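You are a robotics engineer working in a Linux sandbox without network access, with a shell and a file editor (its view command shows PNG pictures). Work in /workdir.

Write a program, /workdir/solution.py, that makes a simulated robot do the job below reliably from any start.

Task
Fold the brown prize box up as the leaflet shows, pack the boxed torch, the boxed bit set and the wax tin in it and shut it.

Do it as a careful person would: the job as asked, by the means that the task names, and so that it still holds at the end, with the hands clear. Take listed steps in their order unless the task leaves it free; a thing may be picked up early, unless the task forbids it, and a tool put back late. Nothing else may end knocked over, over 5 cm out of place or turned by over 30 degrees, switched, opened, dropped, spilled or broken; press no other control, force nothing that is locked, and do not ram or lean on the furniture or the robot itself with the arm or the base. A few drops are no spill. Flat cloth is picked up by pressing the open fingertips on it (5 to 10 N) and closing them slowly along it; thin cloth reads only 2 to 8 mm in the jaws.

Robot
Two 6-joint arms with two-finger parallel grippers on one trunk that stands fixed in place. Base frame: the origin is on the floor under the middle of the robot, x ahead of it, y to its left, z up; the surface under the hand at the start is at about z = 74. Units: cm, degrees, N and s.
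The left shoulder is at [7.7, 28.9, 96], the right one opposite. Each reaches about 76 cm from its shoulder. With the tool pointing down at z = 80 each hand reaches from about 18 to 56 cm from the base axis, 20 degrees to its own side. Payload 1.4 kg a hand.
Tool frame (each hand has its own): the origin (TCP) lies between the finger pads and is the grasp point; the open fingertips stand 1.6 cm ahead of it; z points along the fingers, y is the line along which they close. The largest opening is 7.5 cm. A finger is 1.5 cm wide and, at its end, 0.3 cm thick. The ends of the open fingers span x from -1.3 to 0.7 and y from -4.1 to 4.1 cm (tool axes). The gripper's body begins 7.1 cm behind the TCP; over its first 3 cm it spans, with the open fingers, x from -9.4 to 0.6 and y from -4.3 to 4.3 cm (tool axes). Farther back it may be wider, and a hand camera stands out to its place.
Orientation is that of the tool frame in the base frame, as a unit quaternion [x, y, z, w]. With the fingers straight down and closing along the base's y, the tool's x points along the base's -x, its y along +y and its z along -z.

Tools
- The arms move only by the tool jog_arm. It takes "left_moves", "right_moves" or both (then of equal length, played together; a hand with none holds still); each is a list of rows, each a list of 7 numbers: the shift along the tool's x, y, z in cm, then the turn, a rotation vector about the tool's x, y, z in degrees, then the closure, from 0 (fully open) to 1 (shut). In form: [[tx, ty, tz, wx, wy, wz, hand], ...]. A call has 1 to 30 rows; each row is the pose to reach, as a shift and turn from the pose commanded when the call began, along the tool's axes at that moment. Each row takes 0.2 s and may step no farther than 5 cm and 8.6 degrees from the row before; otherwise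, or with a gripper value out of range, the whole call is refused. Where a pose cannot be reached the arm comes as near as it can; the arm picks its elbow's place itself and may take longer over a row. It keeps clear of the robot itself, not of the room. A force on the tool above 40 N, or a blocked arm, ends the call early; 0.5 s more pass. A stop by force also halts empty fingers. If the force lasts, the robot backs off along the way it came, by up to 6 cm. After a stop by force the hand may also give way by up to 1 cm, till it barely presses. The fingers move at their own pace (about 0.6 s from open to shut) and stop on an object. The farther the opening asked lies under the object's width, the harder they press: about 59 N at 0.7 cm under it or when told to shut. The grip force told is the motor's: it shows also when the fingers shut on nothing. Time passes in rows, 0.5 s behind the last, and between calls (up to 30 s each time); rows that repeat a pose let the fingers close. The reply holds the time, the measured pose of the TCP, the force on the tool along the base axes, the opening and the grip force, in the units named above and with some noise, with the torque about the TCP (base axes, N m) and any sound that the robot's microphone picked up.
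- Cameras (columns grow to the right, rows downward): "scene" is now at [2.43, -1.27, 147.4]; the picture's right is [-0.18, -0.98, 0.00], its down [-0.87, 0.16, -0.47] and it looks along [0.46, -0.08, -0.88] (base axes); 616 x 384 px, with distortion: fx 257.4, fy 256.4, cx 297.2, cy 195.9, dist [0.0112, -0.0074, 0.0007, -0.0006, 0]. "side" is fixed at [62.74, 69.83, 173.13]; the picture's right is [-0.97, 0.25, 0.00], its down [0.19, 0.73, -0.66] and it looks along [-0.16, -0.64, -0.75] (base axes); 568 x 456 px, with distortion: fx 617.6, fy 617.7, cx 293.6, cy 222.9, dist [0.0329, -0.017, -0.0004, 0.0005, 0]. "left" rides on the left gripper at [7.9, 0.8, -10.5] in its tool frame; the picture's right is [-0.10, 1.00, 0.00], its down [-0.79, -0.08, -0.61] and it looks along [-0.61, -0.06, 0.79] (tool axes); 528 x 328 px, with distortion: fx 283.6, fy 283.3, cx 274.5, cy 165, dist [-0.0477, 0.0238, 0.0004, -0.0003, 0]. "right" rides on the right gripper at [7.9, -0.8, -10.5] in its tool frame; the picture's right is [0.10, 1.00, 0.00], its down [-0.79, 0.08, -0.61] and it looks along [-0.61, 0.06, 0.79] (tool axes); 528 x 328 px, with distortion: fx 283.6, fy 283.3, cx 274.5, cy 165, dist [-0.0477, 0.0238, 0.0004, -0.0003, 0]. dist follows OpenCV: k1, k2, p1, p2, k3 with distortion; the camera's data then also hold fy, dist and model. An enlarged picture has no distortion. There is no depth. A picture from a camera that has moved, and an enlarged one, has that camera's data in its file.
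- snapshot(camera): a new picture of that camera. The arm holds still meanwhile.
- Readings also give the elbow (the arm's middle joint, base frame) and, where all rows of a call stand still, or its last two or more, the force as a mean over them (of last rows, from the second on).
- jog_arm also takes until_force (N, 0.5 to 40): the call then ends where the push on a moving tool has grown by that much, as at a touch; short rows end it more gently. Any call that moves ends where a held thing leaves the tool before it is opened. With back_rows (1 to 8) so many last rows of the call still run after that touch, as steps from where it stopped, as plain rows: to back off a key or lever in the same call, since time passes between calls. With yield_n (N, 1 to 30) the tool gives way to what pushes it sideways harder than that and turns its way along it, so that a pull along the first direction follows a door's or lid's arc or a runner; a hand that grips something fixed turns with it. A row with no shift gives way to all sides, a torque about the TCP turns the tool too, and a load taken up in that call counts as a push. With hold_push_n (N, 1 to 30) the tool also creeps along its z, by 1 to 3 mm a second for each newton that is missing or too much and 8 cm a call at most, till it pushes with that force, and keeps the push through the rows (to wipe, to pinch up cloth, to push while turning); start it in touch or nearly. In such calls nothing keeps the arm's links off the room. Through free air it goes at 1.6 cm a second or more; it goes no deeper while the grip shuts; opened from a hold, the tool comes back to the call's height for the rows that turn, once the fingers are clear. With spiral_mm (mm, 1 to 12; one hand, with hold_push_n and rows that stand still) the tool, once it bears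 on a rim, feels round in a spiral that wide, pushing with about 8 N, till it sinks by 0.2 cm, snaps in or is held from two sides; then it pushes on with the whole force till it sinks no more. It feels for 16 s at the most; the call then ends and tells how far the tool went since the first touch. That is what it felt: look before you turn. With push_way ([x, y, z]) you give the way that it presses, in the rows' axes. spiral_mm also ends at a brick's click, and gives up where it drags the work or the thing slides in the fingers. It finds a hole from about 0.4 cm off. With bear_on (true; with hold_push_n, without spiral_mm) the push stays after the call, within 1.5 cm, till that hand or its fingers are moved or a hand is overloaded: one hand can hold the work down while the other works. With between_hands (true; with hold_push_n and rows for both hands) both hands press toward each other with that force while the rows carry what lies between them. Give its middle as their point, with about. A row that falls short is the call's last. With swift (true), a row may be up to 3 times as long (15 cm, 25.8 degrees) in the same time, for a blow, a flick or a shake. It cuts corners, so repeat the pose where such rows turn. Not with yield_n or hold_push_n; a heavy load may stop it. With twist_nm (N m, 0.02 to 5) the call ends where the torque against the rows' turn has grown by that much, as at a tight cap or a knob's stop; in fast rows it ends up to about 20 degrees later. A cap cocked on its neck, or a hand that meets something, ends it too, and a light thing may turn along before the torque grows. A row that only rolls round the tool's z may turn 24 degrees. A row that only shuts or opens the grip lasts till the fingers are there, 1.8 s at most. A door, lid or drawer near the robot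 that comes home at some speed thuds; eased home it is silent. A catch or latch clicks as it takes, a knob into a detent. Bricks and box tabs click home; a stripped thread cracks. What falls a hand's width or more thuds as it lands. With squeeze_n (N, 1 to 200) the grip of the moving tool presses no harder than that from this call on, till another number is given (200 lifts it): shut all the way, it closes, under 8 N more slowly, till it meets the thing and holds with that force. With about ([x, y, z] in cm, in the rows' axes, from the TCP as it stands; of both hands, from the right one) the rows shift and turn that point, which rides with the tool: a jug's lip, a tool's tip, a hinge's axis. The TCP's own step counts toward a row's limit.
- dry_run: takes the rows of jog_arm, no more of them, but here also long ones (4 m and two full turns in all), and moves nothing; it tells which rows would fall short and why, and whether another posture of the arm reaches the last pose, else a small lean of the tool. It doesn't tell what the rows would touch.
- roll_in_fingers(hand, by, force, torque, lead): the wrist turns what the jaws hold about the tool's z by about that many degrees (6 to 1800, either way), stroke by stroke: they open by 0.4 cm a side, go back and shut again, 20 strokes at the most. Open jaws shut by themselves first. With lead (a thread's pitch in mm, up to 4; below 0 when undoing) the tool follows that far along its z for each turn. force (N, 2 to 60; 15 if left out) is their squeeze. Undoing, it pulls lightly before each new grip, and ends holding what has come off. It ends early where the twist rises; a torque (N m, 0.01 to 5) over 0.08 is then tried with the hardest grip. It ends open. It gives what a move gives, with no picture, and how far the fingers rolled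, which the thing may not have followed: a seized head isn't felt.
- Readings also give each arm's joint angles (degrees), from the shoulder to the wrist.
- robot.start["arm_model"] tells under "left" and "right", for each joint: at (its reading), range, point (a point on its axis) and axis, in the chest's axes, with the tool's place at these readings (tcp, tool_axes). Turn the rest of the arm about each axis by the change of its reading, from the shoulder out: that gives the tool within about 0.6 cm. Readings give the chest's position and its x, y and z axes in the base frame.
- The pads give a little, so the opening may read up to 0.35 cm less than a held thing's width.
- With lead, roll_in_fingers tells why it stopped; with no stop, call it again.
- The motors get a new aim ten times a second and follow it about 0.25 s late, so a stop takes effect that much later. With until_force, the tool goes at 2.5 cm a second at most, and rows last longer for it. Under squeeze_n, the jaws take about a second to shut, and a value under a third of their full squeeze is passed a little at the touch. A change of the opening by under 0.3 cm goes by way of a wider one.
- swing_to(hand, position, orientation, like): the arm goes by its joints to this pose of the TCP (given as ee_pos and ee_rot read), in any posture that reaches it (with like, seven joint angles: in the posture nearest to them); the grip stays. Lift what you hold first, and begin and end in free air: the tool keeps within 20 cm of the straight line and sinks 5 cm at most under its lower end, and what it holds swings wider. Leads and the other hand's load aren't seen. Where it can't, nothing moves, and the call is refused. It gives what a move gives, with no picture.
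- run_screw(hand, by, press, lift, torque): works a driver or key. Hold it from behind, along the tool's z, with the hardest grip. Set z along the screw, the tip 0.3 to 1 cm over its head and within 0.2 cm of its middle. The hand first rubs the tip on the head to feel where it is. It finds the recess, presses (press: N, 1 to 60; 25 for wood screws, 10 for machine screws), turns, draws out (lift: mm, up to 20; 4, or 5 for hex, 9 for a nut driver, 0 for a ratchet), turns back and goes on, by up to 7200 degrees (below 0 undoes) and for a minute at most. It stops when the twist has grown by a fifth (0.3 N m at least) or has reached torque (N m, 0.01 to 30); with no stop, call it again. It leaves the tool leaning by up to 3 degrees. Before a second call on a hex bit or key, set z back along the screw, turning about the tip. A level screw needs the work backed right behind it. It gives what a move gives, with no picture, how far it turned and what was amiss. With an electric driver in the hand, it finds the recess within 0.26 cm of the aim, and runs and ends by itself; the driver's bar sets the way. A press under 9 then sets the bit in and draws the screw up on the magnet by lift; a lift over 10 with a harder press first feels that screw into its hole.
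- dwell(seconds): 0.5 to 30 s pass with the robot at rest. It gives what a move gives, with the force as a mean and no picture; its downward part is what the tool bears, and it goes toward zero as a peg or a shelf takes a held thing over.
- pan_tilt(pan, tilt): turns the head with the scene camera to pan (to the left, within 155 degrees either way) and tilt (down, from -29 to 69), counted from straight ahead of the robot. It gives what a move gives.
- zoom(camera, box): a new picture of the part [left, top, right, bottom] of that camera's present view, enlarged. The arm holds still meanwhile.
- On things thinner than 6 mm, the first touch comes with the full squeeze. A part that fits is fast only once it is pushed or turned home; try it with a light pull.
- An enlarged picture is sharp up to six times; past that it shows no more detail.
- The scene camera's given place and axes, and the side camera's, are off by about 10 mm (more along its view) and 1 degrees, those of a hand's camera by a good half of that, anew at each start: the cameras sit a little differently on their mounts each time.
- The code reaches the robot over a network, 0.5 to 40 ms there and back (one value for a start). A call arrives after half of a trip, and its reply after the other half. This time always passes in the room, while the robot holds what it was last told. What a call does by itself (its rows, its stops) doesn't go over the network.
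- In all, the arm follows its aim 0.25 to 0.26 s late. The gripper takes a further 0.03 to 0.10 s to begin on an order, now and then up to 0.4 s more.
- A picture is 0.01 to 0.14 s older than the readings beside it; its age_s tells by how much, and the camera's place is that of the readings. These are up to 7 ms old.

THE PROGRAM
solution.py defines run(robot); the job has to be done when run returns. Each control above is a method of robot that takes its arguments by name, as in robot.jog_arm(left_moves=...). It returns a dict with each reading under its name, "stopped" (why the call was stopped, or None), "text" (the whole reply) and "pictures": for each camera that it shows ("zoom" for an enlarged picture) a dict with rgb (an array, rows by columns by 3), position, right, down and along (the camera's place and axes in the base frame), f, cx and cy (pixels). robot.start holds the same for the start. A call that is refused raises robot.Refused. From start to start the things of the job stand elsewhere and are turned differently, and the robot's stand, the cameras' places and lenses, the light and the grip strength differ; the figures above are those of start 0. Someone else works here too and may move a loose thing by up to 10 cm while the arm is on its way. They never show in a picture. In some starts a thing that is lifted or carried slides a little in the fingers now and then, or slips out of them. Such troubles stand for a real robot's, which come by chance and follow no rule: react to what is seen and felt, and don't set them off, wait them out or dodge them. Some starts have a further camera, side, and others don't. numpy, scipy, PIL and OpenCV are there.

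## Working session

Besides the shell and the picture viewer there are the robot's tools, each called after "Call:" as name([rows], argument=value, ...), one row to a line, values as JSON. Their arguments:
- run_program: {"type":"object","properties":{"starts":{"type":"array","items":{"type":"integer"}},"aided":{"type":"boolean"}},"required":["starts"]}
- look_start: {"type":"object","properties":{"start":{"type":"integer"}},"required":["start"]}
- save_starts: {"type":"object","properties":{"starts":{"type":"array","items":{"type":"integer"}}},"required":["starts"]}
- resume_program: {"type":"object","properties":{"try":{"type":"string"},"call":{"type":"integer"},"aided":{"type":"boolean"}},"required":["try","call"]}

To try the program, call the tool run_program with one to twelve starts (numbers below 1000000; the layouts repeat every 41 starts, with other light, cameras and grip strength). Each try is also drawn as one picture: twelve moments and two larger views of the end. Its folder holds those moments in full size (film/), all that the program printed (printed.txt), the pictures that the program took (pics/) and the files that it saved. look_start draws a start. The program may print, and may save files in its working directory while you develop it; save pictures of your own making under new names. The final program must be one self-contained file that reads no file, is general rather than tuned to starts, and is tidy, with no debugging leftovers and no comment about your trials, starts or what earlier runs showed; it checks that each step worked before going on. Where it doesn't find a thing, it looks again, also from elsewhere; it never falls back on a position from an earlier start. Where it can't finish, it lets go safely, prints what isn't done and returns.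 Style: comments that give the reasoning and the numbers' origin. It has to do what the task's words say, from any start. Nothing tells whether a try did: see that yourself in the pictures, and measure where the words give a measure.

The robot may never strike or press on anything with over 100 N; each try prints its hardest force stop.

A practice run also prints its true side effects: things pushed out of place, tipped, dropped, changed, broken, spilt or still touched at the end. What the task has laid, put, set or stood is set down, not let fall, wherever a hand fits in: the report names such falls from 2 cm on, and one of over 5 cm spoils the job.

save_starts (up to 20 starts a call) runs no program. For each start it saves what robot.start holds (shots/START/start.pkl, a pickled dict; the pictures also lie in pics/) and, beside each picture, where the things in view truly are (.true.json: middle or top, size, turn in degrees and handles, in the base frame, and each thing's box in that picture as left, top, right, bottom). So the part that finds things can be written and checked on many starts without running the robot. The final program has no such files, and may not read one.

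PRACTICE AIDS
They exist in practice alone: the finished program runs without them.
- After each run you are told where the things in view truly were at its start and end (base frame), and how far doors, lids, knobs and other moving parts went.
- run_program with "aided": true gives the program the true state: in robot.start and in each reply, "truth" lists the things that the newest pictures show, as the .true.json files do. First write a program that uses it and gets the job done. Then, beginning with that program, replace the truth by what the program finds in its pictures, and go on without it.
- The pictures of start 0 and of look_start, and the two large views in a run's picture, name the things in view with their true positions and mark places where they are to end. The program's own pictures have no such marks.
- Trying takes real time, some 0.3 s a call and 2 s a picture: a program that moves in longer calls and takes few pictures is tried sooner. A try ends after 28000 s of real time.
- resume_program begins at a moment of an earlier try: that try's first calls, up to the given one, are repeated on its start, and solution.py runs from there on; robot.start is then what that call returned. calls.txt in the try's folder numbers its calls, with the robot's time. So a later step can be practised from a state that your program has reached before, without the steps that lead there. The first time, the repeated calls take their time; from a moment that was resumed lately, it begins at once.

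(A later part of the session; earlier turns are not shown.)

```bash
cd /workdir && cat src/80_pack.py src/90_job.py
```

```text
# ------------------------------------------------------------------ packing

ZONE_GRID = np.array([(x, y, 1.0) for x in np.linspace(-5.6, 5.6, 17) for y in np.linspace(-5, 3.6, 14)])
CARRY = 5.8             # clears the walls, which are 4.4 cm high


def item_grip(item, turn, tilt, rock):
    """The fingertips' pose in an item's frame: astride its middle, 0.6 cm above its underside."""
    R = RZ(turn) @ RX(rock) @ tool(0, tilt)
    x, y, _ = R @ V(0.4, 0, 0.8)          # from the middle of the pads' contact to the tips
    return lifted(Pose((x, y, 0.6 - item.size[2] / 2 + item.size[1] / 2 * abs(sin(rock))), R))


class Packer(Folder):
    def places_for(self, item):
        """Poses on the box's floor that leave room for the items still outside."""
        others = [thing for thing in self.items if thing is not item]
        inside = [thing.at(self.card.pose.inv() @ thing.pose) for thing in others if thing.packed]
        waiting = [min(thing.radius, thing.size[0] / 2) + 0.2 for thing in others if not thing.packed]
        free = np.min([zone_gap(ZONE_GRID)] + [thing.distance(ZONE_GRID) for thing in inside], 0)
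        places = []
        for spot, yaw in product(ZONE_GRID[free > item.size[1] / 2], range(0, 360, 15)):
            laid = item.at(Pose((*spot[:2], CARD + item.size[2] / 2), RZ(yaw)))
            if zone_gap(laid.pose @ item.rim).min() < 0 or any(
                    min(thing.distance(laid.pose @ item.rim).min(), laid.distance(thing.pose @ thing.rim).min()) < 0.9
                    for thing in inside):
                continue
            spots = [ZONE_GRID[np.minimum(free, laid.distance(ZONE_GRID) - 0.5) > radius] for radius in waiting]
            if all(map(len, spots)) and (len(spots) < 2 or cdist(*spots).max() > sum(waiting)):
                places.append(self.card.pose @ laid.pose)
        if not places:
            raise Trouble("there is no room in the box for the " + item.name)
        return places

    def nearer_places(self, item):
        """Free poses on the table at which an item that lies far out is easier to take."""
        foot, places = self.arms["left"].foot, []
        reach = min(np.linalg.norm((item.pose.p - foot)[:2]) - 6, 50)
        for x, y, yaw in product(range(28, 56, 3), range(-12, 30, 3), range(0, 360, 20)):
            place = on_table(x, y, yaw).shifted(V(0, 0, item.size[2] / 2))
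            room = np.c_[place @ item.rim, np.full(len(item.rim), 3.0)]
            if 30 < np.linalg.norm((place.p - foot)[:2]) < reach and min(
                    self.room_gap(room), self.gaps(room, self.card, [item.name]).min(),
                    (self.table_edge.inv() @ room[:, :3])[:, 0].min() - 3) > 0:
                places.append(place)
        return places

    def carry_stroke(self, item, places):
        wide, picks = item.size[1] + 2.2, []
        for hand, turn, tilt, rock in product(HANDS, range(0, 360, 30 if item.round else 180),
                                              (0, -15, 15, -30, 30, 37, 44), (0, -12, 12, -24, 24)):
            if item.size[1] * abs(sin(rock)) > item.size[2] - 0.9:      # the higher finger would miss its side
                continue
            down = stop(item.pose @ item_grip(item, turn, tilt, rock), wide)
            picks.append(Stroke(hand, [up(down, CARRY), down], [self.card] * 2, abs(tilt) / 100 + abs(rock) / 40, (turn, tilt)))
        for pick in allowed(picks, [item.name]):
            self.rate(pick)
        picks = sorted((pick for pick in picks if pick.joints), key=lambda pick: -pick.score)
        chance, strokes = np.random.default_rng(0), []
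        for pick in islice(cycle(picks[:24]), 1200 if places else 0):
            place, rock = places[chance.integers(len(places))], chance.choice((0, 0, -10, 10))
            first = stop(item.pose @ item_grip(item, *pick.detail, 0), 0)
            last = stop(place @ item_grip(item, *pick.detail, rock), item.size[1] + 0.8)
            # The hand turns the way round that its roll joint allows.
            change = np.subtract(*(self.arms[pick.hand].joints_for(end[0]) for end in (last, first)))
            turn = change[0] - change[5] + wrap(place.yaw - item.pose.yaw - change[0] + change[5])
            # The way goes toward the robot first, so that the item clears the leaflet's end.
            way = [up(stop(Pose(first[0].p + V(2 - share, share, 1) * share * (last[0].p - first[0].p),
                                RZ(share * turn) @ first[0].R), item.size[1]), CARRY) for share in (0.25, 0.5, 0.75)]
            strokes.append(Stroke(pick.hand, [*pick.stops, *way, up(last, CARRY), last], [self.card] * 7,
                                  pick.cost + abs(rock) / 40, first))
        return self.best_alone(allowed(strokes, [item.name, "floor"]))

    def pack_stroke(self, item):
        try:
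            stroke = self.carry_stroke(item, self.places_for(item))
        except NoRoom:          # the slanting grip that reaches far out doesn't fit into the box
            stroke = self.carry_stroke(item, self.nearer_places(item))
        hand, arm = stroke.hand, self.arms[stroke.hand]
        above, down, *way, over, last = stroke.stops
        self.approach({hand: above})
        seen = search_item(self.hand_view(hand), item, self.card, item.pose.p)
        if self.wary and not (seen and item.distance(seen @ item.rim).max() < 1.2):
            raise Moved("the %s has been moved" % item.name)
        down = down[0].shifted(np.clip((seen or item.pose).p - item.pose.p, -0.8, 0.8))
        self.go(hand, down, down, speed=8)
        self.go(hand, *[stop(down, 0)] * 4, squeeze_n=30)
        self.note_grip(item, seen, arm)
        if arm.opening < 1.5:
            raise Trouble("the fingers missed the " + item.name)
        self.go(hand, up(stroke.detail, CARRY), *[place[0] for place in way], over[0], speed=14, carrying=True)
        self.peek(cam=hand)
        self.go(hand, last[0].shifted(V(0, 0, -0.2)), speed=6)
        arm.asked_opening = arm.opening
        self.go(hand, last, last, last, over, squeeze_n=200)


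# ------------------------------------------------------------------ the job

MOST_TRIES = 6
# Poses of the box (x, y, turn) to choose from, and those at which both arms have the most room
# before and after the front wall is rolled.
BOX_POSES = V(*product(np.arange(26, 50, 1.5), np.arange(-22, -1, 1.5), range(-24, 29, 4)))
HANDIEST = {False: V(38, -10, -3), True: V(35.5, -7, 14)}


def carried(points, poses, back=False):
    """Points of the box frame as they lie with the box at each of these poses, or the other way round."""
    flat, origins, turns = points[:, :2] @ (1, 1j), poses[:, :2] @ (1, 1j), np.exp(1j * np.radians(poses[:, 2]))
    flat = (flat[:, None] - origins) / turns if back else flat[:, None] * turns + origins
    return np.stack([flat.real, flat.imag, 0 * flat.real], -1)


class Job(Packer):
    def __init__(self, robot):
        super().__init__(robot)
        self.tries = Counter()

    def awkwardness(self, poses):
        """A cost for having the box at each of these poses."""
        card, shape = self.card, Card(Pose(), self.card.angles)
        # The table must lie under the fingers that pin the floor and that lift the near flaps.
        supported = [(-7, -4, 0), (-7, 3, 0)]
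        supported += [(-13.5, 0, 0)] * int(card.angles["near side"] < 45)
        supported += [(-12.5, -19, 0)] * int(card.rolled and card.angles["near wing"] < 45)
        overhang = -(self.table_edge.inv() @ carried(V(*supported), poses))[..., 0].min(0)
        leaflet = -(self.leaflet.inv() @ carried(shape.corners, poses))[..., 0].max(0)
        items = np.full(len(poses), 9.0)
        for item, share in product([item for item in self.items if not item.packed], (0.5, 1)):
            rim = carried(item.pose @ item.rim, share * poses + (1 - share) * V(*card.pose.p[:2], card.pose.yaw), back=True)
            gaps = shape.distance(rim.reshape(-1, 3), ["floor", *ROLLED]).reshape(rim.shape[:2])
            if not card.rolled:         # a finger has to get in before the inner wall's edge
                gaps = np.minimum(gaps, np.linalg.norm(rim - V(0, 17.5, 0), axis=2) - 1.2)
            items = np.minimum(items, gaps.min(0) + 2 * (1 - share))
        lacks = V(overhang / 0.6, (5.5 - leaflet) / 2, (2.5 - leaflet) / 0.3, (1.8 - items) / 0.3)
        return (((poses - HANDIEST[card.rolled]) / V(4, 4, 8)) ** 2).sum(1) + (np.maximum(lacks, 0) ** 2).sum(0)

    def better_pose(self, do, cramped):
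        """The handiest pose of the box at which a rehearsal finds a way to do the step, if that
        is worth the move or the arms are too cramped where it now lies."""
        real = self.card
        *costs, present = self.awkwardness(np.vstack([BOX_POSES, V(*real.pose.p[:2], real.pose.yaw)]))
        failed = [real.pose] if cramped else []
        try:
            for k in np.argsort(costs):
                if len(failed) > 12 or (costs[k] > present - 2 and not cramped):
                    break
                pose = on_table(*BOX_POSES[k])
                if not any((pose.gap(tried) < V(2.5, 7)).all() for tried in failed):
                    self.card, self.rehearsing = Card(pose, real.angles), True
                    with suppress(Trouble):
                        do()
                    failed.append(pose)
        except Ready:
            return self.card.pose
        finally:
            self.card, self.rehearsing = real, False
        return None

    def let_go(self):
        """From wherever a stroke broke off: stop pressing, free the fingers and lift them clear."""
        for hand, arm in sorted(self.arms.items(), key=lambda pair: -pair[1].push[2]):      # the pinning hand last
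            if arm.tip.p[2] < TABLE + 20:
                self.withdraw(hand, 7, min(arm.opening + 1.5, FULL_OPENING))

    def flap_step(self, name, most):
        """Lift a flap until the jaws can take it, then bend it over."""
        angle, extra = self.card.angles[name], 5 * self.tries["bend the " + name]
        if name in EARS or "side" in name and angle >= 45:
            return "bend the " + name, {name: 85}, lambda: self.turn_stroke(name, most)
        # Low angles are hard to see, and those of the far flaps read too small.
        doubt = 2 * max(self.tries["lift the " + name] - self.tries["bend the " + name], 0)
        doubt += min(angle, 4) * name.startswith("far")
        if lifts := sum(int(angle + doubt < least) for least in ((4, 9, 16) if "side" in name else (5, 16))):
            return "lift the " + name, {name: 24}, lambda: self.lift_stroke(name, lifts)
        return "bend the " + name, {name: 77}, lambda: self.clamp_stroke(name, min(most + extra, 150))

    def next_step(self):
        """The first thing on the leaflet that is still to do: its name, the angles that it
        should leave, and how to do it."""
        card, angles = self.card, self.card.angles

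        def short(name, enough):
            return angles[name] < enough - 4 * self.tries["bend the " + name]

        if not card.rolled:
            for side in SIDES:
                if short(side + " side", 80) and angles[side + " front ear"] < 25:
                    return self.flap_step(side + " side", 146)
            for name in "near front ear", "far front ear":
                if short(name, 72):
                    return self.flap_step(name, 147)
            if angles["wall top"] + angles["inner wall"] < 25:
                return "crease the inner wall", dict(zip(FRONT_CHAIN, (46, 4, 46))), self.crease_stroke
            if angles["front wall"] < 36:
                return "raise the front wall", {"front wall": 52}, self.raise_stroke
            return "roll the front wall", ROLLED, self.front_stroke
        if not self.clicked and self.tries["lock the tabs"] < 2:
            return "lock the tabs", dict(zip(FRONT_CHAIN, (52, 20, 70))), self.front_stroke
        for name in "near back ear", "far back ear":
            # An ear that stands short of about 80 degrees wedges the back wall down.
            if short(name, 77 + 4 * self.tries["lift the lid"] if card.lid_turn < 13 else 64) and card.lid_turn < 80:
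                return self.flap_step(name, 150)
        if card.lid_turn < 13:
            for name, most, enough in ("near wing", 135, 62), ("far wing", 135, 62), ("lid flap", 150, 70):
                if short(name, enough):
                    return self.flap_step(name, most)
            return "lift the lid", {"back wall": 18, "lid": 4}, self.lid_lift
        if card.lid_turn < 40:
            return "raise the back wall", {"back wall": 48, "lid": 7, "near back ear": 86, "far back ear": 86}, self.back_stroke
        for item in self.items:
            if card.lid_turn < 80 and not item.packed:
                return "pack the " + item.name, {}, lambda: self.pack_stroke(item)
        if card.lid_turn < 172 or min(angles[name] for name in (*WINGS, "lid flap")) < 50:
            return "shut the lid", SHUT, self.shut_stroke
        return None

    def attempt(self, do, outcome):
        """Do a step and see what came of it. Returns the trouble that it ran into, if any."""
        before, trouble = self.card, None
        try:
            do()
            self.card = self.card.bent(outcome)
        except (Trouble, self.robot.Refused) as error:
            trouble = error
            self.note_trouble(error)
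            self.let_go()
        self.wary = not isinstance(trouble, Moved)          # a false alarm must not come again and again
        self.observe(self.card.bent(outcome), before)
        return trouble

    def work(self):
        trouble, rounds = None, Counter()
        while step := self.next_step():
            what, outcome, do = step
            if self.tries[what] >= MOST_TRIES or rounds[what] >= 2 * MOST_TRIES:
                raise Trouble("could not " + what + (": %s" % trouble if trouble else ""))
            self.variety, self.demand = min(0.15 * self.tries[what], 0.4), 0 if rounds[what] < 2 else -2
            if goal := self.better_pose(do, isinstance(trouble, NoRoom)):
                self.note_step("move to", goal)
                self.attempt(lambda: (self.slide if self.card.rolled else self.drag)(goal), {})
            self.note_step(what)
            trouble = self.attempt(do, outcome)
            rounds[what] += 1
            self.tries[what] += not isinstance(trouble, (NoRoom, Moved))        # these come before anything is touched


def run(robot):
    job = Job(robot)
    try:
        job.survey()
        job.work()
        if not job.clicked:
            print("Not sure: the front wall stands, but its tabs were not heard to click.")
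    except (Trouble, robot.Refused) as trouble:
        with suppress(Trouble, robot.Refused):
            job.let_go()
        print("Not done, the box is not folded, packed and shut: %s." % trouble)
```

View /workdir/runs/081_start1/film.png

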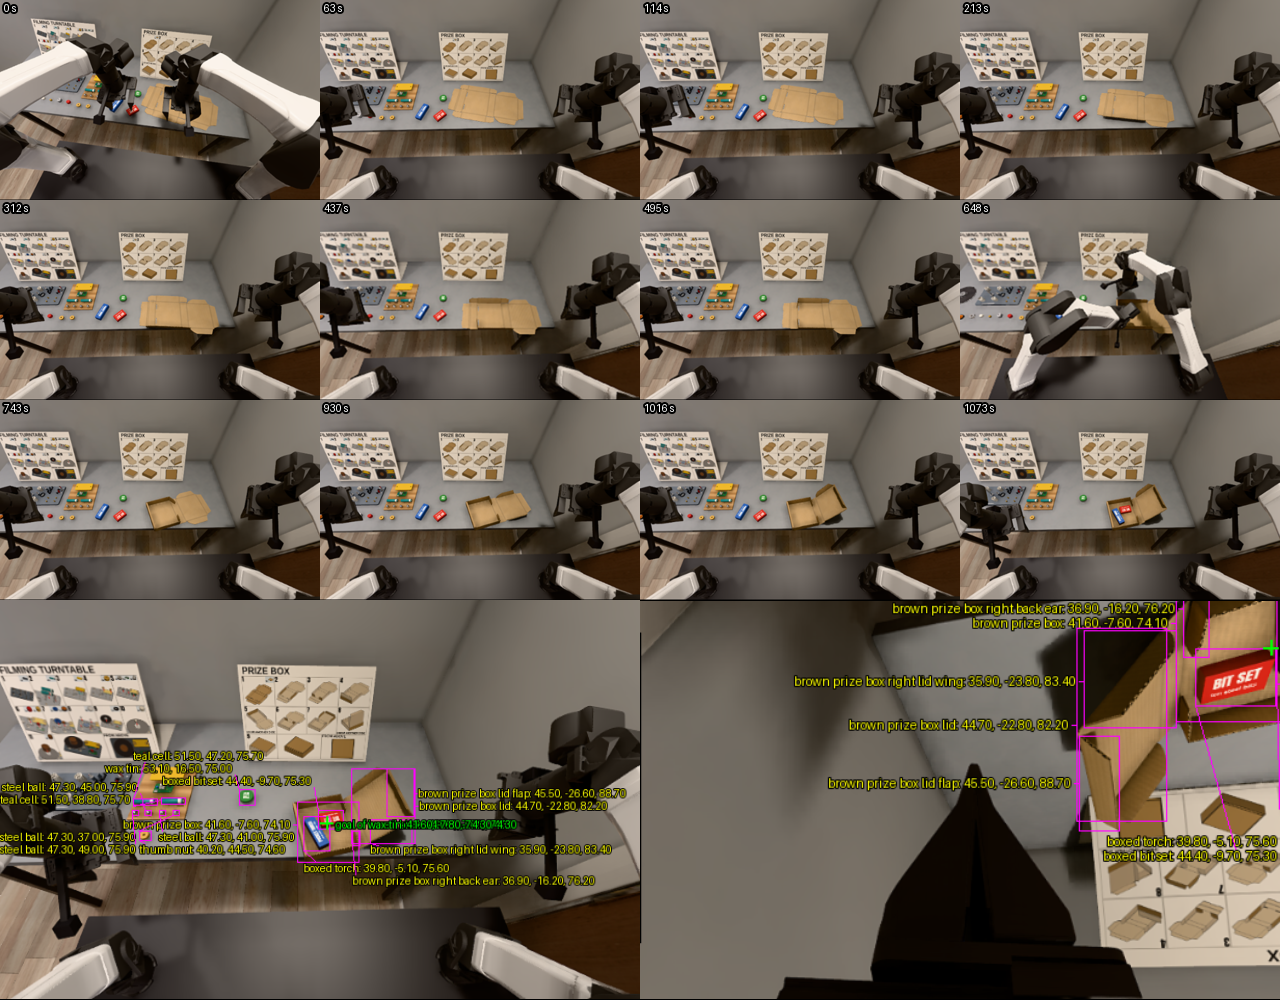

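```bash
cd /workdir && cat src/20_arm.py src/40_rig.py
```

```text
# ------------------------------------------------------------------ the arms
# Link lengths and joint ranges are those of robot.start["arm_model"]. Joints are counted
# here as: base turn, shoulder, elbow, wrist pitch, wrist yaw, roll.

UPPER_ARM, FOREARM, WRIST_LINK = 26.4, V(24.5, 0, 6.0), 7.4
WRIST_TO_TCP = V(4.4, 0, 16.63)
FOREARM_BEND = atan2(FOREARM[2], FOREARM[0])
TOOL_AXES = np.array([[0, 0, 1.0], [0, 1, 0], [-1, 0, 0]])
# The elbow is kept 8 degrees short of straight, where the arm has no defined posture.
JOINT_RANGE = np.array([[-140, 140], [-88, 118], [FOREARM_BEND + 8, 175], [-88, 88], [-88, 88], [-118, 118]])
# All planning is for the point between the fingertips: 1.6 cm ahead, less what they give.
TIP = Pose((0, 0, 1.45))
FULL_OPENING = 7.5
# Friction leaves each joint this far behind its command, and gear play leaves each link
# this far behind its reading (degrees, measured in free air).
LAG = V(0.2, 0.8, 0.5, 0.5, 0.55, 0.45)
PLAY = V(0.16, 0.05, 0.02, 0.03, 0.05, 0.04)
# Torque per degree that a joint is held off its command (N m, from pressing on the table).
STIFFNESS = np.radians([80, 80, 80, 10, 10, 10])
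# Spread of what the calibration finds: joint zeros, shift and tilt of the arm's foot,
# shift and turn of the camera on the hand, and errors of the two long links.
ARM_SPREAD = np.r_[1, 1, 1, 4, 3, 3, 2, 1, 0.5, 0.5, 1.5, [0.5] * 3, [0.4] * 3, 0.15, 0.15]


def joint_margin(q):
    return min((q - JOINT_RANGE[:, 0]).min(), (JOINT_RANGE[:, 1] - q).min())


def in_range(q):
    return np.clip(q, JOINT_RANGE[:, 0] + 2, JOINT_RANGE[:, 1] - 2)


class Arm:
    """One arm's kinematics, both as the robot reckons them and as they truly are."""

    lost = False            # a stop has left the commanded pose uncertain

    def __init__(self, name, reply):
        self.name = name
        self.side = 1 if name == "left" else -1
        self.foot = V(6, 30 * self.side, 96)
        self.parked = V(self.side * 17, -20, 112, 70, 0, 0)       # out of the head camera's way
        self.errors = np.zeros(len(ARM_SPREAD))
        self.heading = np.zeros(6)          # the way each joint last moved, -1 to 1
        self.read(reply)
        self.resync()
        self.asked_opening = self.opening
        self.mount = self.read_pose.inv() @ camera_pose(reply["pictures"][name])

    def read(self, reply):
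        turn = Rotation.from_quat(reply[self.name + "_ee_rot"]).as_matrix()
        self.read_pose = Pose(reply[self.name + "_ee_pos"], turn)
        self.q = self.nominal_joints(self.read_pose)
        self.opening = reply[self.name + "_opening"]
        self.force = V(*reply[self.name + "_force"])

    def resync(self):
        """After a stop the robot takes the measured pose as the commanded one."""
        self.commanded, self.aim, self.lost = self.read_pose, self.q.copy(), True
        self.trim, self.push = np.zeros(6), np.zeros(6)

    def links(self, q, stretch=(0, 0)):
        """Shoulder, elbow, wrist joint and wrist centre, the wrist's yaw axis, and the TCP."""
        R = RZ(q[0])
        shoulder = self.foot + 2 * R[:, 0]
        R = R @ RY(q[1])
        elbow = shoulder + (UPPER_ARM + stretch[0]) * R[:, 2]
        R = R @ RY(q[2] - 90)
        wrist = elbow + R @ FOREARM + stretch[1] * R[:, 0]
        R = R @ RY(q[3])
        centre, axis = wrist + WRIST_LINK * R[:, 0], R[:, 2]
        R = R @ RZ(q[4]) @ RX(q[5]) @ TOOL_AXES
        return np.array([shoulder, elbow, wrist, centre]), axis, Pose(centre + R @ WRIST_TO_TCP, R)

    def nominal_pose(self, q):
        return self.links(q)[2]

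    def nominal_joints(self, tcp):
        w = tcp @ -WRIST_TO_TCP - self.foot
        turn = atan2(w[1], w[0])
        M = RZ(-turn) @ tcp.R @ TOOL_AXES.T
        pitch = atan2(-M[2, 0], M[0, 0])
        out = np.hypot(w[0], w[1]) - 2 - WRIST_LINK * cos(pitch)
        up = w[2] + WRIST_LINK * sin(pitch)
        fore = np.linalg.norm(FOREARM)
        bend = np.degrees(np.arccos(np.clip(
            (out ** 2 + up ** 2 - UPPER_ARM ** 2 - fore ** 2) / (2 * UPPER_ARM * fore), -1, 1)))
        shoulder = atan2(out, up) - atan2(fore * sin(bend), UPPER_ARM + fore * cos(bend))
        elbow = bend + FOREARM_BEND
        return V(turn, shoulder, elbow, pitch - shoulder - elbow + 90,
                 atan2(M[1, 0], np.hypot(M[1, 1], M[1, 2])), atan2(-M[1, 2], M[1, 1]))

    def stand(self, errors):
        """From the frame in which the robot reckons this arm to the true one."""
        tilt = from_rotvec(V(errors[9], errors[10], 0))
        return Pose(self.foot + errors[6:9] - tilt @ self.foot, tilt)

    @staticmethod
    def sag(q):
        """How far the hand's weight bends the joints beyond their readings (fitted to pictures)."""
        pitch = q[1] + q[2] + q[3] - 90
        on_pitch = cos(pitch) * (0.95 + 0.53 * cos(q[4])) + 0.08 * sin(pitch)      # N m
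        on_yaw = -0.53 * sin(pitch) * sin(q[4])
        return V(0, 0, -0.008 * (q[2] - 85), 0.28 * on_pitch + 0.17 * np.tanh(10 * on_pitch),
                 0.12 * np.tanh(10 * on_yaw), 0)

    def true_tcp(self, q, errors):
        return self.stand(errors) @ self.links(q + errors[:6] + self.sag(q), errors[17:])[2]

    def true_camera(self, q, errors):
        return self.true_tcp(q, errors) @ self.mount.nudged(errors[11:17])

    def tip_at(self, q):
        return self.true_tcp(q, self.errors) @ TIP

    def joints_for(self, tip):
        """Joint angles that put the fingertips truly at this pose."""
        tcp = self.stand(self.errors).inv() @ tip @ TIP.inv()
        q = self.nominal_joints(tcp)
        q = self.nominal_joints(tcp.shifted(self.links(q)[2].p - self.links(q, self.errors[17:])[2].p))
        return q - self.errors[:6] - self.sag(q - self.errors[:6])

    @property
    def link_angles(self):
        return self.q - PLAY * self.heading

    @property
    def tip(self):
        return self.tip_at(self.link_angles)

    @property
    def target(self):
        return self.tip_at(self.aim)

    def levers(self, q):
        """Joint torques (N m) per unit of force (N) and of torque (N cm) at the fingertips."""
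        joints, yaw_axis, tcp = self.links(q + self.errors[:6])
        across = RZ(q[0])[:, 1]
        axes = np.array([V(0, 0, 1), across, across, across, yaw_axis, tcp.R[:, 2]])
        origins = np.vstack([self.foot, joints, joints[3]])
        return np.c_[np.cross(axes, tcp @ TIP.p - origins), axes] / 100

    def strain(self, q, push):
        """How far the command must lie beyond q for this push. It is kept within 12 cm and
        19 degrees, since much more makes the robot take the arm for blocked."""
        if not push.any():
            return push
        strain = self.levers(q) @ push / STIFFNESS
        return strain / max(1, *(self.nominal_pose(q).gap(self.nominal_pose(q + strain)) / V(12, 19)))

    def lead(self, q, push):
        """Take q as the next aim and return the pose to command for it, with friction allowed
        for and so that the fingertips exert `push` (force and torque) there."""
        self.heading = np.clip(self.heading + (q - self.aim) / 0.1, -1, 1)
        self.aim, self.push = q, push
        return self.nominal_pose(q + (LAG + PLAY) * self.heading + self.trim + self.strain(q, push))


# ------------------------------------------------------------------ moving

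# Balls (x, y, z, radius) about the fingertips that cover a hand, measured on pictures:
# first both fingers, then camera, stalk, motor, plug and the plate that carries the fingers.
FINGER = [(0, -0.4, 0.4), (0, -1.5, 0.55), (-1.3, -1.5, 0.55), (0, -3, 0.6), (-1.4, -3, 0.6), (-2.8, -3, 0.6),
          (-0.3, -5, 0.9), (-2.5, -5, 0.8), (-4.8, -5, 0.7), (-0.6, -7.3, 1.3), (-4, -7.3, 1.2), (-8.3, -7.4, 1.2)]
FINGER_BALLS = 2 * len(FINGER)
HAND_BALLS = np.array(
    [(x, side * (radius - 0.25), z, radius) for side in (-1, 1) for x, z, radius in FINGER]
    + [(7.9, 0, -12.4, 2.1), (4.5, 0, -13, 1.0), (1.5, 0, -13.5, 1.0), (-4.4, 0, -12.5, 3.2), (-4.4, 0, -16, 3.2),
       (-8.3, 0, -12.3, 2.2)] + [(x, y, -9.5, 1.7) for x in (-0.6, -4.4, -8.2) for y in (-3.1, 0, 3.1)])
ARM_GAP = 2.0       # the robot, reckoning without the calibration, refuses to bring its arms nearer
ROW_LIMIT = V(4.9, 8.5)


def arm_balls(arm, q, opening, errors=None):
    """Balls that cover hand, wrist and forearm."""
    errors = arm.errors if errors is None else errors
    joints, axis, tcp = arm.links(q + errors[:6])
    hand = HAND_BALLS[:, :3].copy()
    hand[:FINGER_BALLS, 1] += np.sign(hand[:FINGER_BALLS, 1]) * opening / 2
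    centres = [(tcp @ TIP) @ hand, [joints[3], joints[3] + 4.5 * axis, joints[3] + 7 * axis],
               np.linspace(joints[2], joints[1], 7)]
    return np.c_[arm.stand(errors) @ np.vstack(centres), np.r_[HAND_BALLS[:, 3], 3.4, 3.4, 4.8, [3.8] * 7]]


def stop(pose, opening=None, force=(0, 0, 0), at=None):
    """A place on a path: fingertip pose, opening, and the force to exert at the point `at`."""
    arm = np.zeros(3) if at is None else at - pose.p
    return pose, opening, np.r_[force, np.cross(arm, force)]


def jog_row(start, pose, opening):
    step = start.inv() @ pose
    return np.r_[step.p, to_rotvec(step.R), np.clip(1 - opening / FULL_OPENING, 0, 1)].tolist()


def in_step(paths):
    """The hands' paths row by row, the shorter one drawn out so that they end together."""
    count = max(len(path) for path in paths.values())
    return [{hand: path[k * len(path) // count] for hand, path in paths.items()} for k in range(count)]


class Rig:
    """The robot, moved and seen in true coordinates."""

    def __init__(self, robot):
        self.robot = robot
        self.arms = {hand: Arm(hand, robot.start) for hand in HANDS}
        self.lenses = {name: View(picture, camera_pose(picture)) for name, picture in robot.start["pictures"].items()}
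        self.head_fix = Pose()          # from the head camera's given pose to its true one
        self.clicked = False

    def take(self, reply):
        for arm in self.arms.values():
            arm.read(reply)
        self.clicked |= bool(re.search(r"heard: .*click", reply["text"]))

    def in_small_steps(self, rows, limit=ROW_LIMIT):
        steps = [{hand: (self.arms[hand].commanded, None) for hand in rows[0]}]
        for row in rows:
            last = steps[-1]
            parts = int(np.max([last[hand][0].gap(row[hand][0]) / limit for hand in row])) + 1
            steps += [{hand: (last[hand][0].toward(pose, share), opening) for hand, (pose, opening) in row.items()}
                      for share in np.arange(1, parts + 1) / parts]
        return steps[1:]

    def play(self, paths, carrying=False, **options):
        """Run joint paths {hand: [(joints, opening, push), ...]} together, a row each. Returns why
        the robot stopped or fell short, or None."""
        if min(joint_margin(q) for path in paths.values() for q, *_ in path) < 1.0:
            raise Trouble("a pose is out of reach")
        rows = [{hand: (self.arms[hand].lead(q, push), opening) for hand, (q, opening, push) in aims.items()}
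                for aims in in_step(paths)]
        # Card that only passes between the fingers, or the jolt with which a meant push begins,
        # is no reason to give a stroke up.
        harmless = [] if carrying else ["left the tool"] * 4
        harmless += ["passed its limit"] * any(push.any() for path in paths.values() for *_, push in path)
        while rows:
            rows, moves = self.in_small_steps(rows), {}
            for hand in rows[0]:
                arm, (poses, openings) = self.arms[hand], zip(*(row[hand] for row in rows[:30]))
                # The robot makes a change under 0.3 cm by way of a wider opening, which would let the card go.
                if abs(V(*openings) - arm.asked_opening).max() < 0.32:
                    openings = [arm.asked_opening] * len(poses)
                moves[hand + "_moves"] = [jog_row(arm.commanded, *row) for row in zip(poses, openings)]
                arm.commanded, arm.asked_opening = poses[-1], openings[-1]
            reply = self.robot.jog_arm(**moves, **options)
            self.take(reply)
            why = reply["stopped"] or ("out of reach" if "out of reach" in reply["text"] else None)
            if not why:
                rows = rows[30:]
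            elif excuse := next((words for words in harmless if words in why), None):
                harmless.remove(excuse)
                still = {hand: (arm.commanded, arm.asked_opening) for hand, arm in self.arms.items()}
                rows = [{**still, **row} for row in rows[int(re.search(r"\d+", why + " 1")[0]) - 1:] or rows[-1:]]
                for arm in self.arms.values():          # a stop ends the push of both hands
                    arm.commanded, arm.lost = arm.read_pose, True
                    if arm.asked_opening and abs(arm.opening - arm.asked_opening) < 0.3:
                        arm.asked_opening = arm.opening
                for hand in HANDS:
                    self.realign(hand)
                rows[:1] = self.in_small_steps(rows[:1], V(0.5, 2))         # taken up with a jolt, it would slip
            else:
                for hand in HANDS if reply["stopped"] else paths:
                    self.arms[hand].resync()
                return why
        return None

    def dry_run(self, rows):
        """The hands that the robot would not let follow these rows of {hand: joints}."""
        moves = {}
        for hand in rows[0]:
            arm = self.arms[hand]
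            moves[hand + "_moves"] = [jog_row(arm.commanded, arm.nominal_pose(row[hand]), 4) for row in rows]
        text = self.robot.dry_run(**moves)["text"]
        return [hand for hand in HANDS if hand + " hand would fall short" in text]

    def line(self, hand, stops, speed=10):
        """A joint path along straight lines through fingertip poses, at `speed` cm/s.
        Bare poses will do as stops."""
        arm = self.arms[hand]
        here, opening, push, path = arm.target, arm.asked_opening, arm.push, []
        for place in stops:
            there, wanted, load = stop(place) if isinstance(place, Pose) else place
            wanted = opening if wanted is None else wanted
            distance, angle = here.gap(there)
            distance = max(distance, abs(wanted - opening) / 2)
            rows = int(max(distance / min(0.2 * speed, 3), angle / min(6, 1.5 * speed),
                           abs(load - push)[:3].max() / 3.6)) + 1
            for share in np.arange(1, rows + 1) / rows:
                path.append((arm.joints_for(here.toward(there, share)), opening + share * (wanted - opening),
                             push + share * (load - push)))
            here, opening, push = there, wanted, load
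        return path

    def through(self, hand, postures, opening):
        """A path through these joint angles on which all joints turn evenly, easing in and out."""
        arm, path = self.arms[hand], []
        for start, end in zip([arm.aim] + postures, postures):
            poses = [arm.nominal_pose(q) for q in np.linspace(start, end, 5)]
            distance, angle = np.max([a.gap(b) for a, b in zip(poses, poses[1:])], 0) * 4
            rows = int(max(distance / 4.2, angle / 7.2)) + 1
            for share in np.minimum((np.arange(rows + 1) + 0.4) / rows, 1):
                path.append((start + share * (end - start), opening, np.zeros(6)))
        return path

    def run(self, paths, **options):
        why = self.play(paths, **options)
        if why:
            raise Trouble("a move was stopped (%s)" % why)

    def go(self, hand, *stops, speed=10, **options):
        self.run({hand: self.line(hand, stops, speed)}, **options)

    def above_aim(self, hand):
        """How far the fingertips are held up above their aim."""
        return self.arms[hand].tip.p[2] - self.arms[hand].target.p[2]

    def withdraw(self, hand, height, opening):
        """Stop pressing, wherever the hand has got to, and lift it straight up."""
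        arm = self.arms[hand]
        arm.aim = in_range(arm.q)
        self.play({hand: [(arm.aim, opening, share * arm.push) for share in (0.7, 0.4, 0.1, 0, 0)]}, squeeze_n=200)
        self.play({hand: [(in_range(q), *rest) for q, *rest in self.line(hand, [arm.tip.shifted(V(0, 0, height))], 6)]})

    def realign(self, hand):
        """A stop shifts the pose that the robot counts rows from by an untold amount.
        A move to a pose given outright makes it known again."""
        arm = self.arms[hand]
        if arm.lost:
            with suppress(self.robot.Refused):
                self.take(self.robot.swing_to(hand=hand, position=arm.commanded.p.tolist(),
                                              orientation=Rotation.from_matrix(arm.commanded.R).as_quat().tolist()))
                arm.lost = False

    def wait(self, seconds):
        self.take(self.robot.dwell(seconds=seconds))

    def settle(self, *hands, tolerance=0.1):
        """Trim the command until the hands, in free air, are where they should be."""
        for _ in range(3):
            off = [self.arms[hand] for hand in hands
                   if self.arms[hand].tip.gap(self.arms[hand].target)[0] > tolerance]
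            if not off:
                return
            for arm in off:
                miss = arm.aim - arm.link_angles
                overshot = (miss * arm.heading < 0) & (abs(miss) > 0.12)
                arm.heading = np.where(overshot, np.sign(miss), arm.heading)
                arm.trim = np.clip(arm.trim + np.where(overshot, 0, miss), -1, 1)
            self.play({arm.name: [(arm.aim, arm.asked_opening, arm.push)] for arm in off})

    def hand_view(self, hand):
        arm = self.arms[hand]
        picture = self.robot.snapshot(camera=hand)["pictures"][hand]
        return View(picture, arm.true_camera(arm.link_angles, arm.errors))

    def head_view(self, points=None, margin=3):
        """The head camera's whole picture, or the part with these points and a margin, enlarged."""
        if points is None:
            picture = self.robot.snapshot(camera="scene")["pictures"]["scene"]
            self.lenses["scene"] = View(picture, camera_pose(picture))
        else:
            lens = self.lenses["scene"]
            pose, size = self.head_fix @ lens.pose, V(*lens.rgb.shape[1::-1])
            uv = lens.project(points, pose)
            extent = np.ptp(uv, axis=0) + 2 * margin * lens.focal / (pose.inv() @ points)[:, 2].mean()
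            half = size / 2 * np.clip((extent / size).max(), 1 / 6, 1)
            centre = np.clip((uv.min(0) + uv.max(0)) / 2, half, size - half)
            picture = self.robot.zoom(camera="scene", box=np.r_[centre - half, centre + half].tolist())["pictures"]["zoom"]
        return View(picture, self.head_fix @ camera_pose(picture))
```

```bash
cd /workdir && tail -12 runs/081_start1/calls.txt | cut -c1-400; ls runs/081_start1 | head -20; ls runs/081_start1/pics | tail -8; cat dev/harness.py; cat tmp/tr.py
```

```text
533 1054.9 s jog_arm
534 1059.0 s jog_arm
535 1059.0 s zoom
536 1059.7 s snapshot
537 1061.2 s dry_run
538 1065.4 s jog_arm
539 1065.4 s zoom
540 1065.4 s snapshot
541 1065.4 s zoom
542 1067.0 s jog_arm
543 1068.7 s jog_arm
544 1073.3 s jog_arm
calls.txt
film
film.png
index.pkl
log.txt
peek_0183.png
peek_0196.png
peek_0214.png
peek_0279.png
peek_0487.png
peek_0505.png
peek_0541.png
pics
printed.txt
solution.py
states.pkl
view_0003.pkl
view_0005.pkl
view_0006.pkl
view_0007.pkl
574_scene.json
574_scene.png
577_zoom.json
577_zoom.png
578_left.json
578_left.png
579_zoom.json
579_zoom.png

# ================================================================== development harness
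import pickle, glob, os, traceback, time as _time
np.set_printoptions(precision=2, suppress=True, linewidth=170)
import builtins
LOG=None
def print(*a,**k):
    builtins.print(*a,**{**k,"flush":True},file=LOG)
real_run=run
class Spy:
    def __init__(s, robot):
        s._r=robot; s.start=robot.start; s.Refused=robot.Refused; s.n=0; s.t=robot.start.get('time',0); s.truth={}; s.fresh=[]; s.note(robot.start)
    def note(s,r):
        s.t=r.get('time',s.t); s.last=r
        if r.get('truth'):
            s.fresh=r['truth']
            if not hasattr(s,'rich') or sum(t['name'].endswith(('side','front wall','back wall')) for t in s.fresh)>1: s.rich=s.fresh
            for t in r['truth']: s.truth[t['name']]=t
    def __getattr__(s,name):
        f=getattr(s._r,name)
        def call(**k):
            r=f(**k); s.n+=1; s.note(r)
            if name in('jog_arm','dwell','swing_to'):
                for l in r['text'].split('\n'):
                    if not l.startswith(('time','left_','right_','chest','head pan','left joints allow','right joints allow','stops so far')): print(f'  >>[{s.n}]',l[:150])
            return r
        return call
def short(n): return ''.join(w[0] for w in n[16:].split()).upper()
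def angles(spy):
    return ' '.join(f"{short(t['name'])}={t['now']:.0f}" for t in sorted(spy.fresh,key=lambda t:t['name']) if 'now' in t and abs(t['now'])>0.5 and t['name'].startswith('brown'))+' '+' '.join(f"box{t['centre']} {t['yaw']} {t['tilt']}" for t in spy.fresh if t['name']=='brown prize box')
def enc(o):
    if isinstance(o,View): return ('__obj__','View',enc({k:(v if k!='rgb' else v.shape) for k,v in vars(o).items() if k in('rgb','pose','focal','centre','dist','cast')}))
    if type(o).__module__==Pose.__module__ and hasattr(o,'__dict__'): return ('__obj__',type(o).__name__,enc(vars(o)))
    if isinstance(o,dict): return {k:enc(v) for k,v in o.items()}
    if isinstance(o,list): return [enc(v) for v in o]
    if type(o) is tuple: return tuple(enc(v) for v in o)
    if isinstance(o,np.ndarray): return o.copy()
    return o
def dec(o):
    if type(o) is tuple and len(o)==3 and isinstance(o[0],str) and o[0]=='__obj__':
        x=object.__new__(globals()[o[1]]); x.__dict__.update(dec(o[2]))
        if o[1]=='View' and type(x.rgb) is tuple: x.rgb=np.zeros(x.rgb,np.uint8)
        return x
    if isinstance(o,dict): return {k:dec(v) for k,v in o.items()}
    if isinstance(o,list): return [dec(v) for v in o]
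    if type(o) is tuple: return tuple(dec(v) for v in o)
    return o
STATES={}
def keep(job):
    r=job.robot; STATES[r.n]=dict(n=r.n,t=r.t,truth=dict(r.truth),key=[*job.arms['left'].read_pose.p,*job.arms['right'].read_pose.p],state=enc({k:v for k,v in vars(job).items() if k not in('robot','last_look')}))
def mark(job,name):
    keep(job); print(f'== {name}: call {job.robot.n} t {job.robot.t}')
def load_state(cls,robot,d):
    if isinstance(d,str): d=pickle.load(open(d,'rb'))
    job=object.__new__(cls); job.__dict__.update(dec(d['state'])); job.robot=robot; job._card=vars(job).get('card') or job._card; robot.n=d['n']; robot.truth={**d['truth'],**robot.truth}
    if 'mock' in vars(robot._r):
        for h,a in job.arms.items(): robot._r.put(h,a.commanded.p,a.commanded.R)
    return job
def state_of(run,n):
    return pickle.load(open(glob.glob(f'/workdir/runs/{run:03d}_*/states.pkl')[0],'rb'))[n]
def resume(cls,robot):
    """find the logged state that matches robot.start"""
    if 'mock' in vars(robot._r): return load_state(cls,robot,state_of(*robot._r.at))
    key=V(*robot.start['left_ee_pos'],*robot.start['right_ee_pos'])
    for f in sorted(glob.glob('/workdir/runs/*/index.pkl'))[::-1]:
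        hits=[n for n,t,k in pickle.load(open(f,'rb')) if -0.06<robot.start['time']-t<1.5 and abs(key-k).max()<0.15]
        if hits:
            print('resumed',f.split('/')[-2],hits[-1]); return load_state(cls,robot,pickle.load(open(f.replace('index','states'),'rb'))[hits[-1]])
    raise Exception('no state')
def run(robot):
    global LOG
    if not hasattr(robot,'mock') or 'mock' not in vars(robot): LOG=open('log.txt','w')
    robot=Spy(robot); t0=_time.time()
    try: script(robot)
    finally:
        pickle.dump(STATES,open('states.pkl','wb')); pickle.dump([(n,d['t'],d['key']) for n,d in STATES.items()],open('index.pkl','wb'))
        builtins.print(f'end call {robot.n} t {robot.t} cpu {_time.process_time():.0f}')
def peek(job,tag,at=(0,0,2),w=40,cam='side'):
    if cam in HANDS: job.hand_view(cam)
    elif cam in job.lenses:
        L=job.lenses[cam]; P=job.card.pose@V(*at); c=L.project(P); size=V(*L.rgb.shape[1::-1]); h=size/size[0]*w/2*L.focal[0]/(L.pose.inv()@P)[2]
        c=np.clip(c,h,size-h); im=job.robot.zoom(camera=cam,box=[float(v) for v in (*(c-h),*(c+h))])["pictures"]["zoom"]["rgb"]; cv2.imwrite(f"peek_{job.robot.n:04d}.png",cv2.putText(im[...,::-1].copy(),str(job.robot.n),(4,22),0,0.8,(0,255,255),2))
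    B=job.card.pose.inv(); keep(job)
    print(f'[{job.robot.n}]',tag,*[f"{h[0]}{(B@a.tip).p.round(1)}e{(B.R@(a.tip.p-a.target.p)).round(1)}o{a.opening:.1f}" for h,a in job.arms.items() if abs(a.aim-a.parked).max()>3 and (a.push[2]>-15 or a.opening>0.3)],brief(true_card(job.robot.truth.values()),job.card) if job.robot.truth else '')
def true_box(job):
    t=job.robot.truth['brown prize box']; return on_table(*t['centre'][:2],t['yaw']-180)
def now(job,n): return job.robot.truth['brown prize box '+n]['now']
TN=lambda n:'brown prize box '+n.replace('near','right').replace('far','left').replace('wing','lid wing')
def true_card(things,old=None):
    T={t['name']:t for t in things}; ang=dict(old.angles) if old else {}
    ang.update({n:T[TN(n)]['now'] for n in PANELS if TN(n) in T})
    c=Card(Pose(),ang); src=[];dst=[]
    for n,p in PANELS.items():
        k='brown prize box' if n=='floor' else TN(n)
        if k in T and (n in('floor','near side','far side','front wall','back wall') or TN(p.parent) in T and n in('lid','near front ear','far front ear','near back ear','far back ear')): src.append((c.frame[n]@((p.low+p.high)/2))[:2]); dst.append(T[k]['centre'][:2])
    src=np.array(src);dst=np.array(dst); a=src-src.mean(0);b=dst-dst.mean(0)
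    yaw=atan2((a[:,0]*b[:,1]-a[:,1]*b[:,0]).sum(),(a*b).sum()); p=dst.mean(0)-RZ(yaw)[:2,:2]@src.mean(0)
    return Card(on_table(*p,yaw),ang)
def brief(c,old=None): return f"({c.pose.p[0]:.1f},{c.pose.p[1]:.1f},{c.pose.yaw:.1f}) "+' '.join(f"{''.join(w[0] for w in n.split()) if 'wing' not in n else n[0]+'W'}={a:.0f}" for n,a in c.angles.items() if abs(a-(old.angles[n] if old else 0))>1.5)
VIEWS=[]
class Logged:
    def take(s,r):
        super().take(r); keep(s)
    @property
    def mock(s): return 'mock' in vars(s.robot._r)
    def log_view(s,v,cam):
        if not s.mock:
            keep(s); pickle.dump(dict(n=s.robot.n,cam=cam,rgb=v.rgb,focal=v.focal,centre=v.centre,dist=v.dist,p=v.pose.p,R=v.pose.R,fresh=s.robot.fresh),open(f'view_{s.robot.n:04d}.pkl','wb'))
        return v
    def head_view(s,*a,**k): return s.log_view(super().head_view(*a,**k),'scene')
    def hand_view(s,h): return s.log_view(super().hand_view(h),h)
    def peek(s,at=(0,0,3),w=36,cam='side'):
        if not s.mock: peek(s,'',at,w,cam)
    def note(s,tag,hand,*names):
        a=s.arms[hand]; print(f"{tag}:"+','.join(f"{s.robot.truth[TN(n)]['now']:.0f}" if TN(n) in s.robot.truth else '' for n in dict.fromkeys(names))+(f"/{a.opening:.1f}" if a.push[2]<-15 else 'e%.1f,%.1f'%tuple((s.card.crease[names[0]].R.T@(a.tip.p-a.target.p))[::2])),end=' ')
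    def noted(s,best):
        B=s.card.pose.inv(); print('<%.2f'%best[0],*[f"{k.hand[0]}{(B@k.stops[1][0].p)[:2].round().astype(int)}z{(-10*B.R@k.stops[1][0].R[:,2])[:2].round().astype(int)}" for k in best[1:]],end='> ')
    def note_cal(s,arm,shots,offs): print('cal',arm.name,*['%d/%.1f'%(len(o),np.sqrt(np.mean(o**2))) for o in offs],arm.errors[:9].round(1))
    def note_fit(s,m): print('fit%.0f'%m,end=' ')
    def note_gain(s,g): print('gain%.1f'%g*int(g>0.3),end=' ')
    def note_grip(s,item,seen,arm): print('grip',arm.opening,seen and (seen.p-item.pose.p)[:2].round(1),end=' ')
    def note_trouble(s,e): print('TROUBLE',type(e).__name__,str(e)[:120]); s.summary+='!'+type(e).__name__[0]; s.peek()
    def note_step(s,what,goal=None):
        keep(s); print(f'#{s.robot.n}',what.replace(' the',''),brief(Card(goal)) if goal else '',end=' ')
        s.summary+=' '+what[:2]+''.join(w[0] for w in what.split()[2:]).upper()
    summary=''
    def observe(s,*g):
        super().observe(*g); print(f'\n   => [{s.robot.n} {s.robot.t:.0f}s]',brief(s.card,g[-1]),end=' ')
        if s.robot.truth:
            c=Card(true_card(s.robot.rich,s.card).pose,true_card(s.robot.truth.values(),s.card).angles)
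            if not hasattr(s,'fix'): s.fix=s.card.pose@c.pose.inv()
            print('T',brief(Card(s.fix@c.pose,c.angles),s.card),end=' ')
        if 40<s.card.lid_turn<80: print(*[(s.card.pose.inv()@i.pose).p[:2].round(1) for i in s.items],end='')
        print(); keep(s)
def true_items(job):
    for it in job.items:
        t=job.robot.truth.get(it.name)
        if t: it.pose=job.fix@Pose(t['centre'],RZ(t['yaw']))
def upgrade(job):
    job.card=Card(job.box); job.backdrop=job.box@Pose((15.7,0,0)); job.fix=job.box@true_card(job.robot.truth.values()).pose.inv()
    job.items=[i.at(None) for i in ITEMS]; true_items(job)
    for a in job.arms.values(): a.push=np.zeros(6); a.parked=V(a.side*25,-20,112,70,0,0)
def tight(job):
    L=job.lenses['side']; uv=L.project(job.card.corners); size=V(*L.rgb.shape[1::-1])
    return [float(v) for v in (*np.clip(uv.min(0)-8,0,size),*np.clip(uv.max(0)+8,0,size))]
exec(open('/workdir/dev/off.py').read())
def tr(d,calls,hands=HANDS,names=FRONT_CHAIN):
    S=pickle.load(open(f'/workdir/runs/{d}/states.pkl','rb'))
    for n in calls:
        if n not in S: continue
        j=load_state(Job,Dummy(),S[n]); B=j.card.pose.inv(); T=S[n]['truth']
        out=[]
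        for h in hands:
            a=j.arms[h]; t=B@a.tip
            out+=[h[0],(t@V(0,-a.opening/2,0)).round(1),(t@V(0,a.opening/2,0)).round(1) if a.opening>0.3 else '','P',(B.R@a.push[:3]).round().astype(int)]
        if T: b=T['brown prize box']; out+=['box',(B@j.fix@V(*b['centre'])).round(1),b['tilt']]
        print(re.sub(r'\[ ','[',re.sub(' +',' ',' '.join(map(str,[n,*out,*([round(T[TN(k)]['now']) for k in names] if T else '')])))))
if __name__=='__main__': tr(sys.argv[1],eval(sys.argv[2]),*[eval(a) for a in sys.argv[3:]])
```

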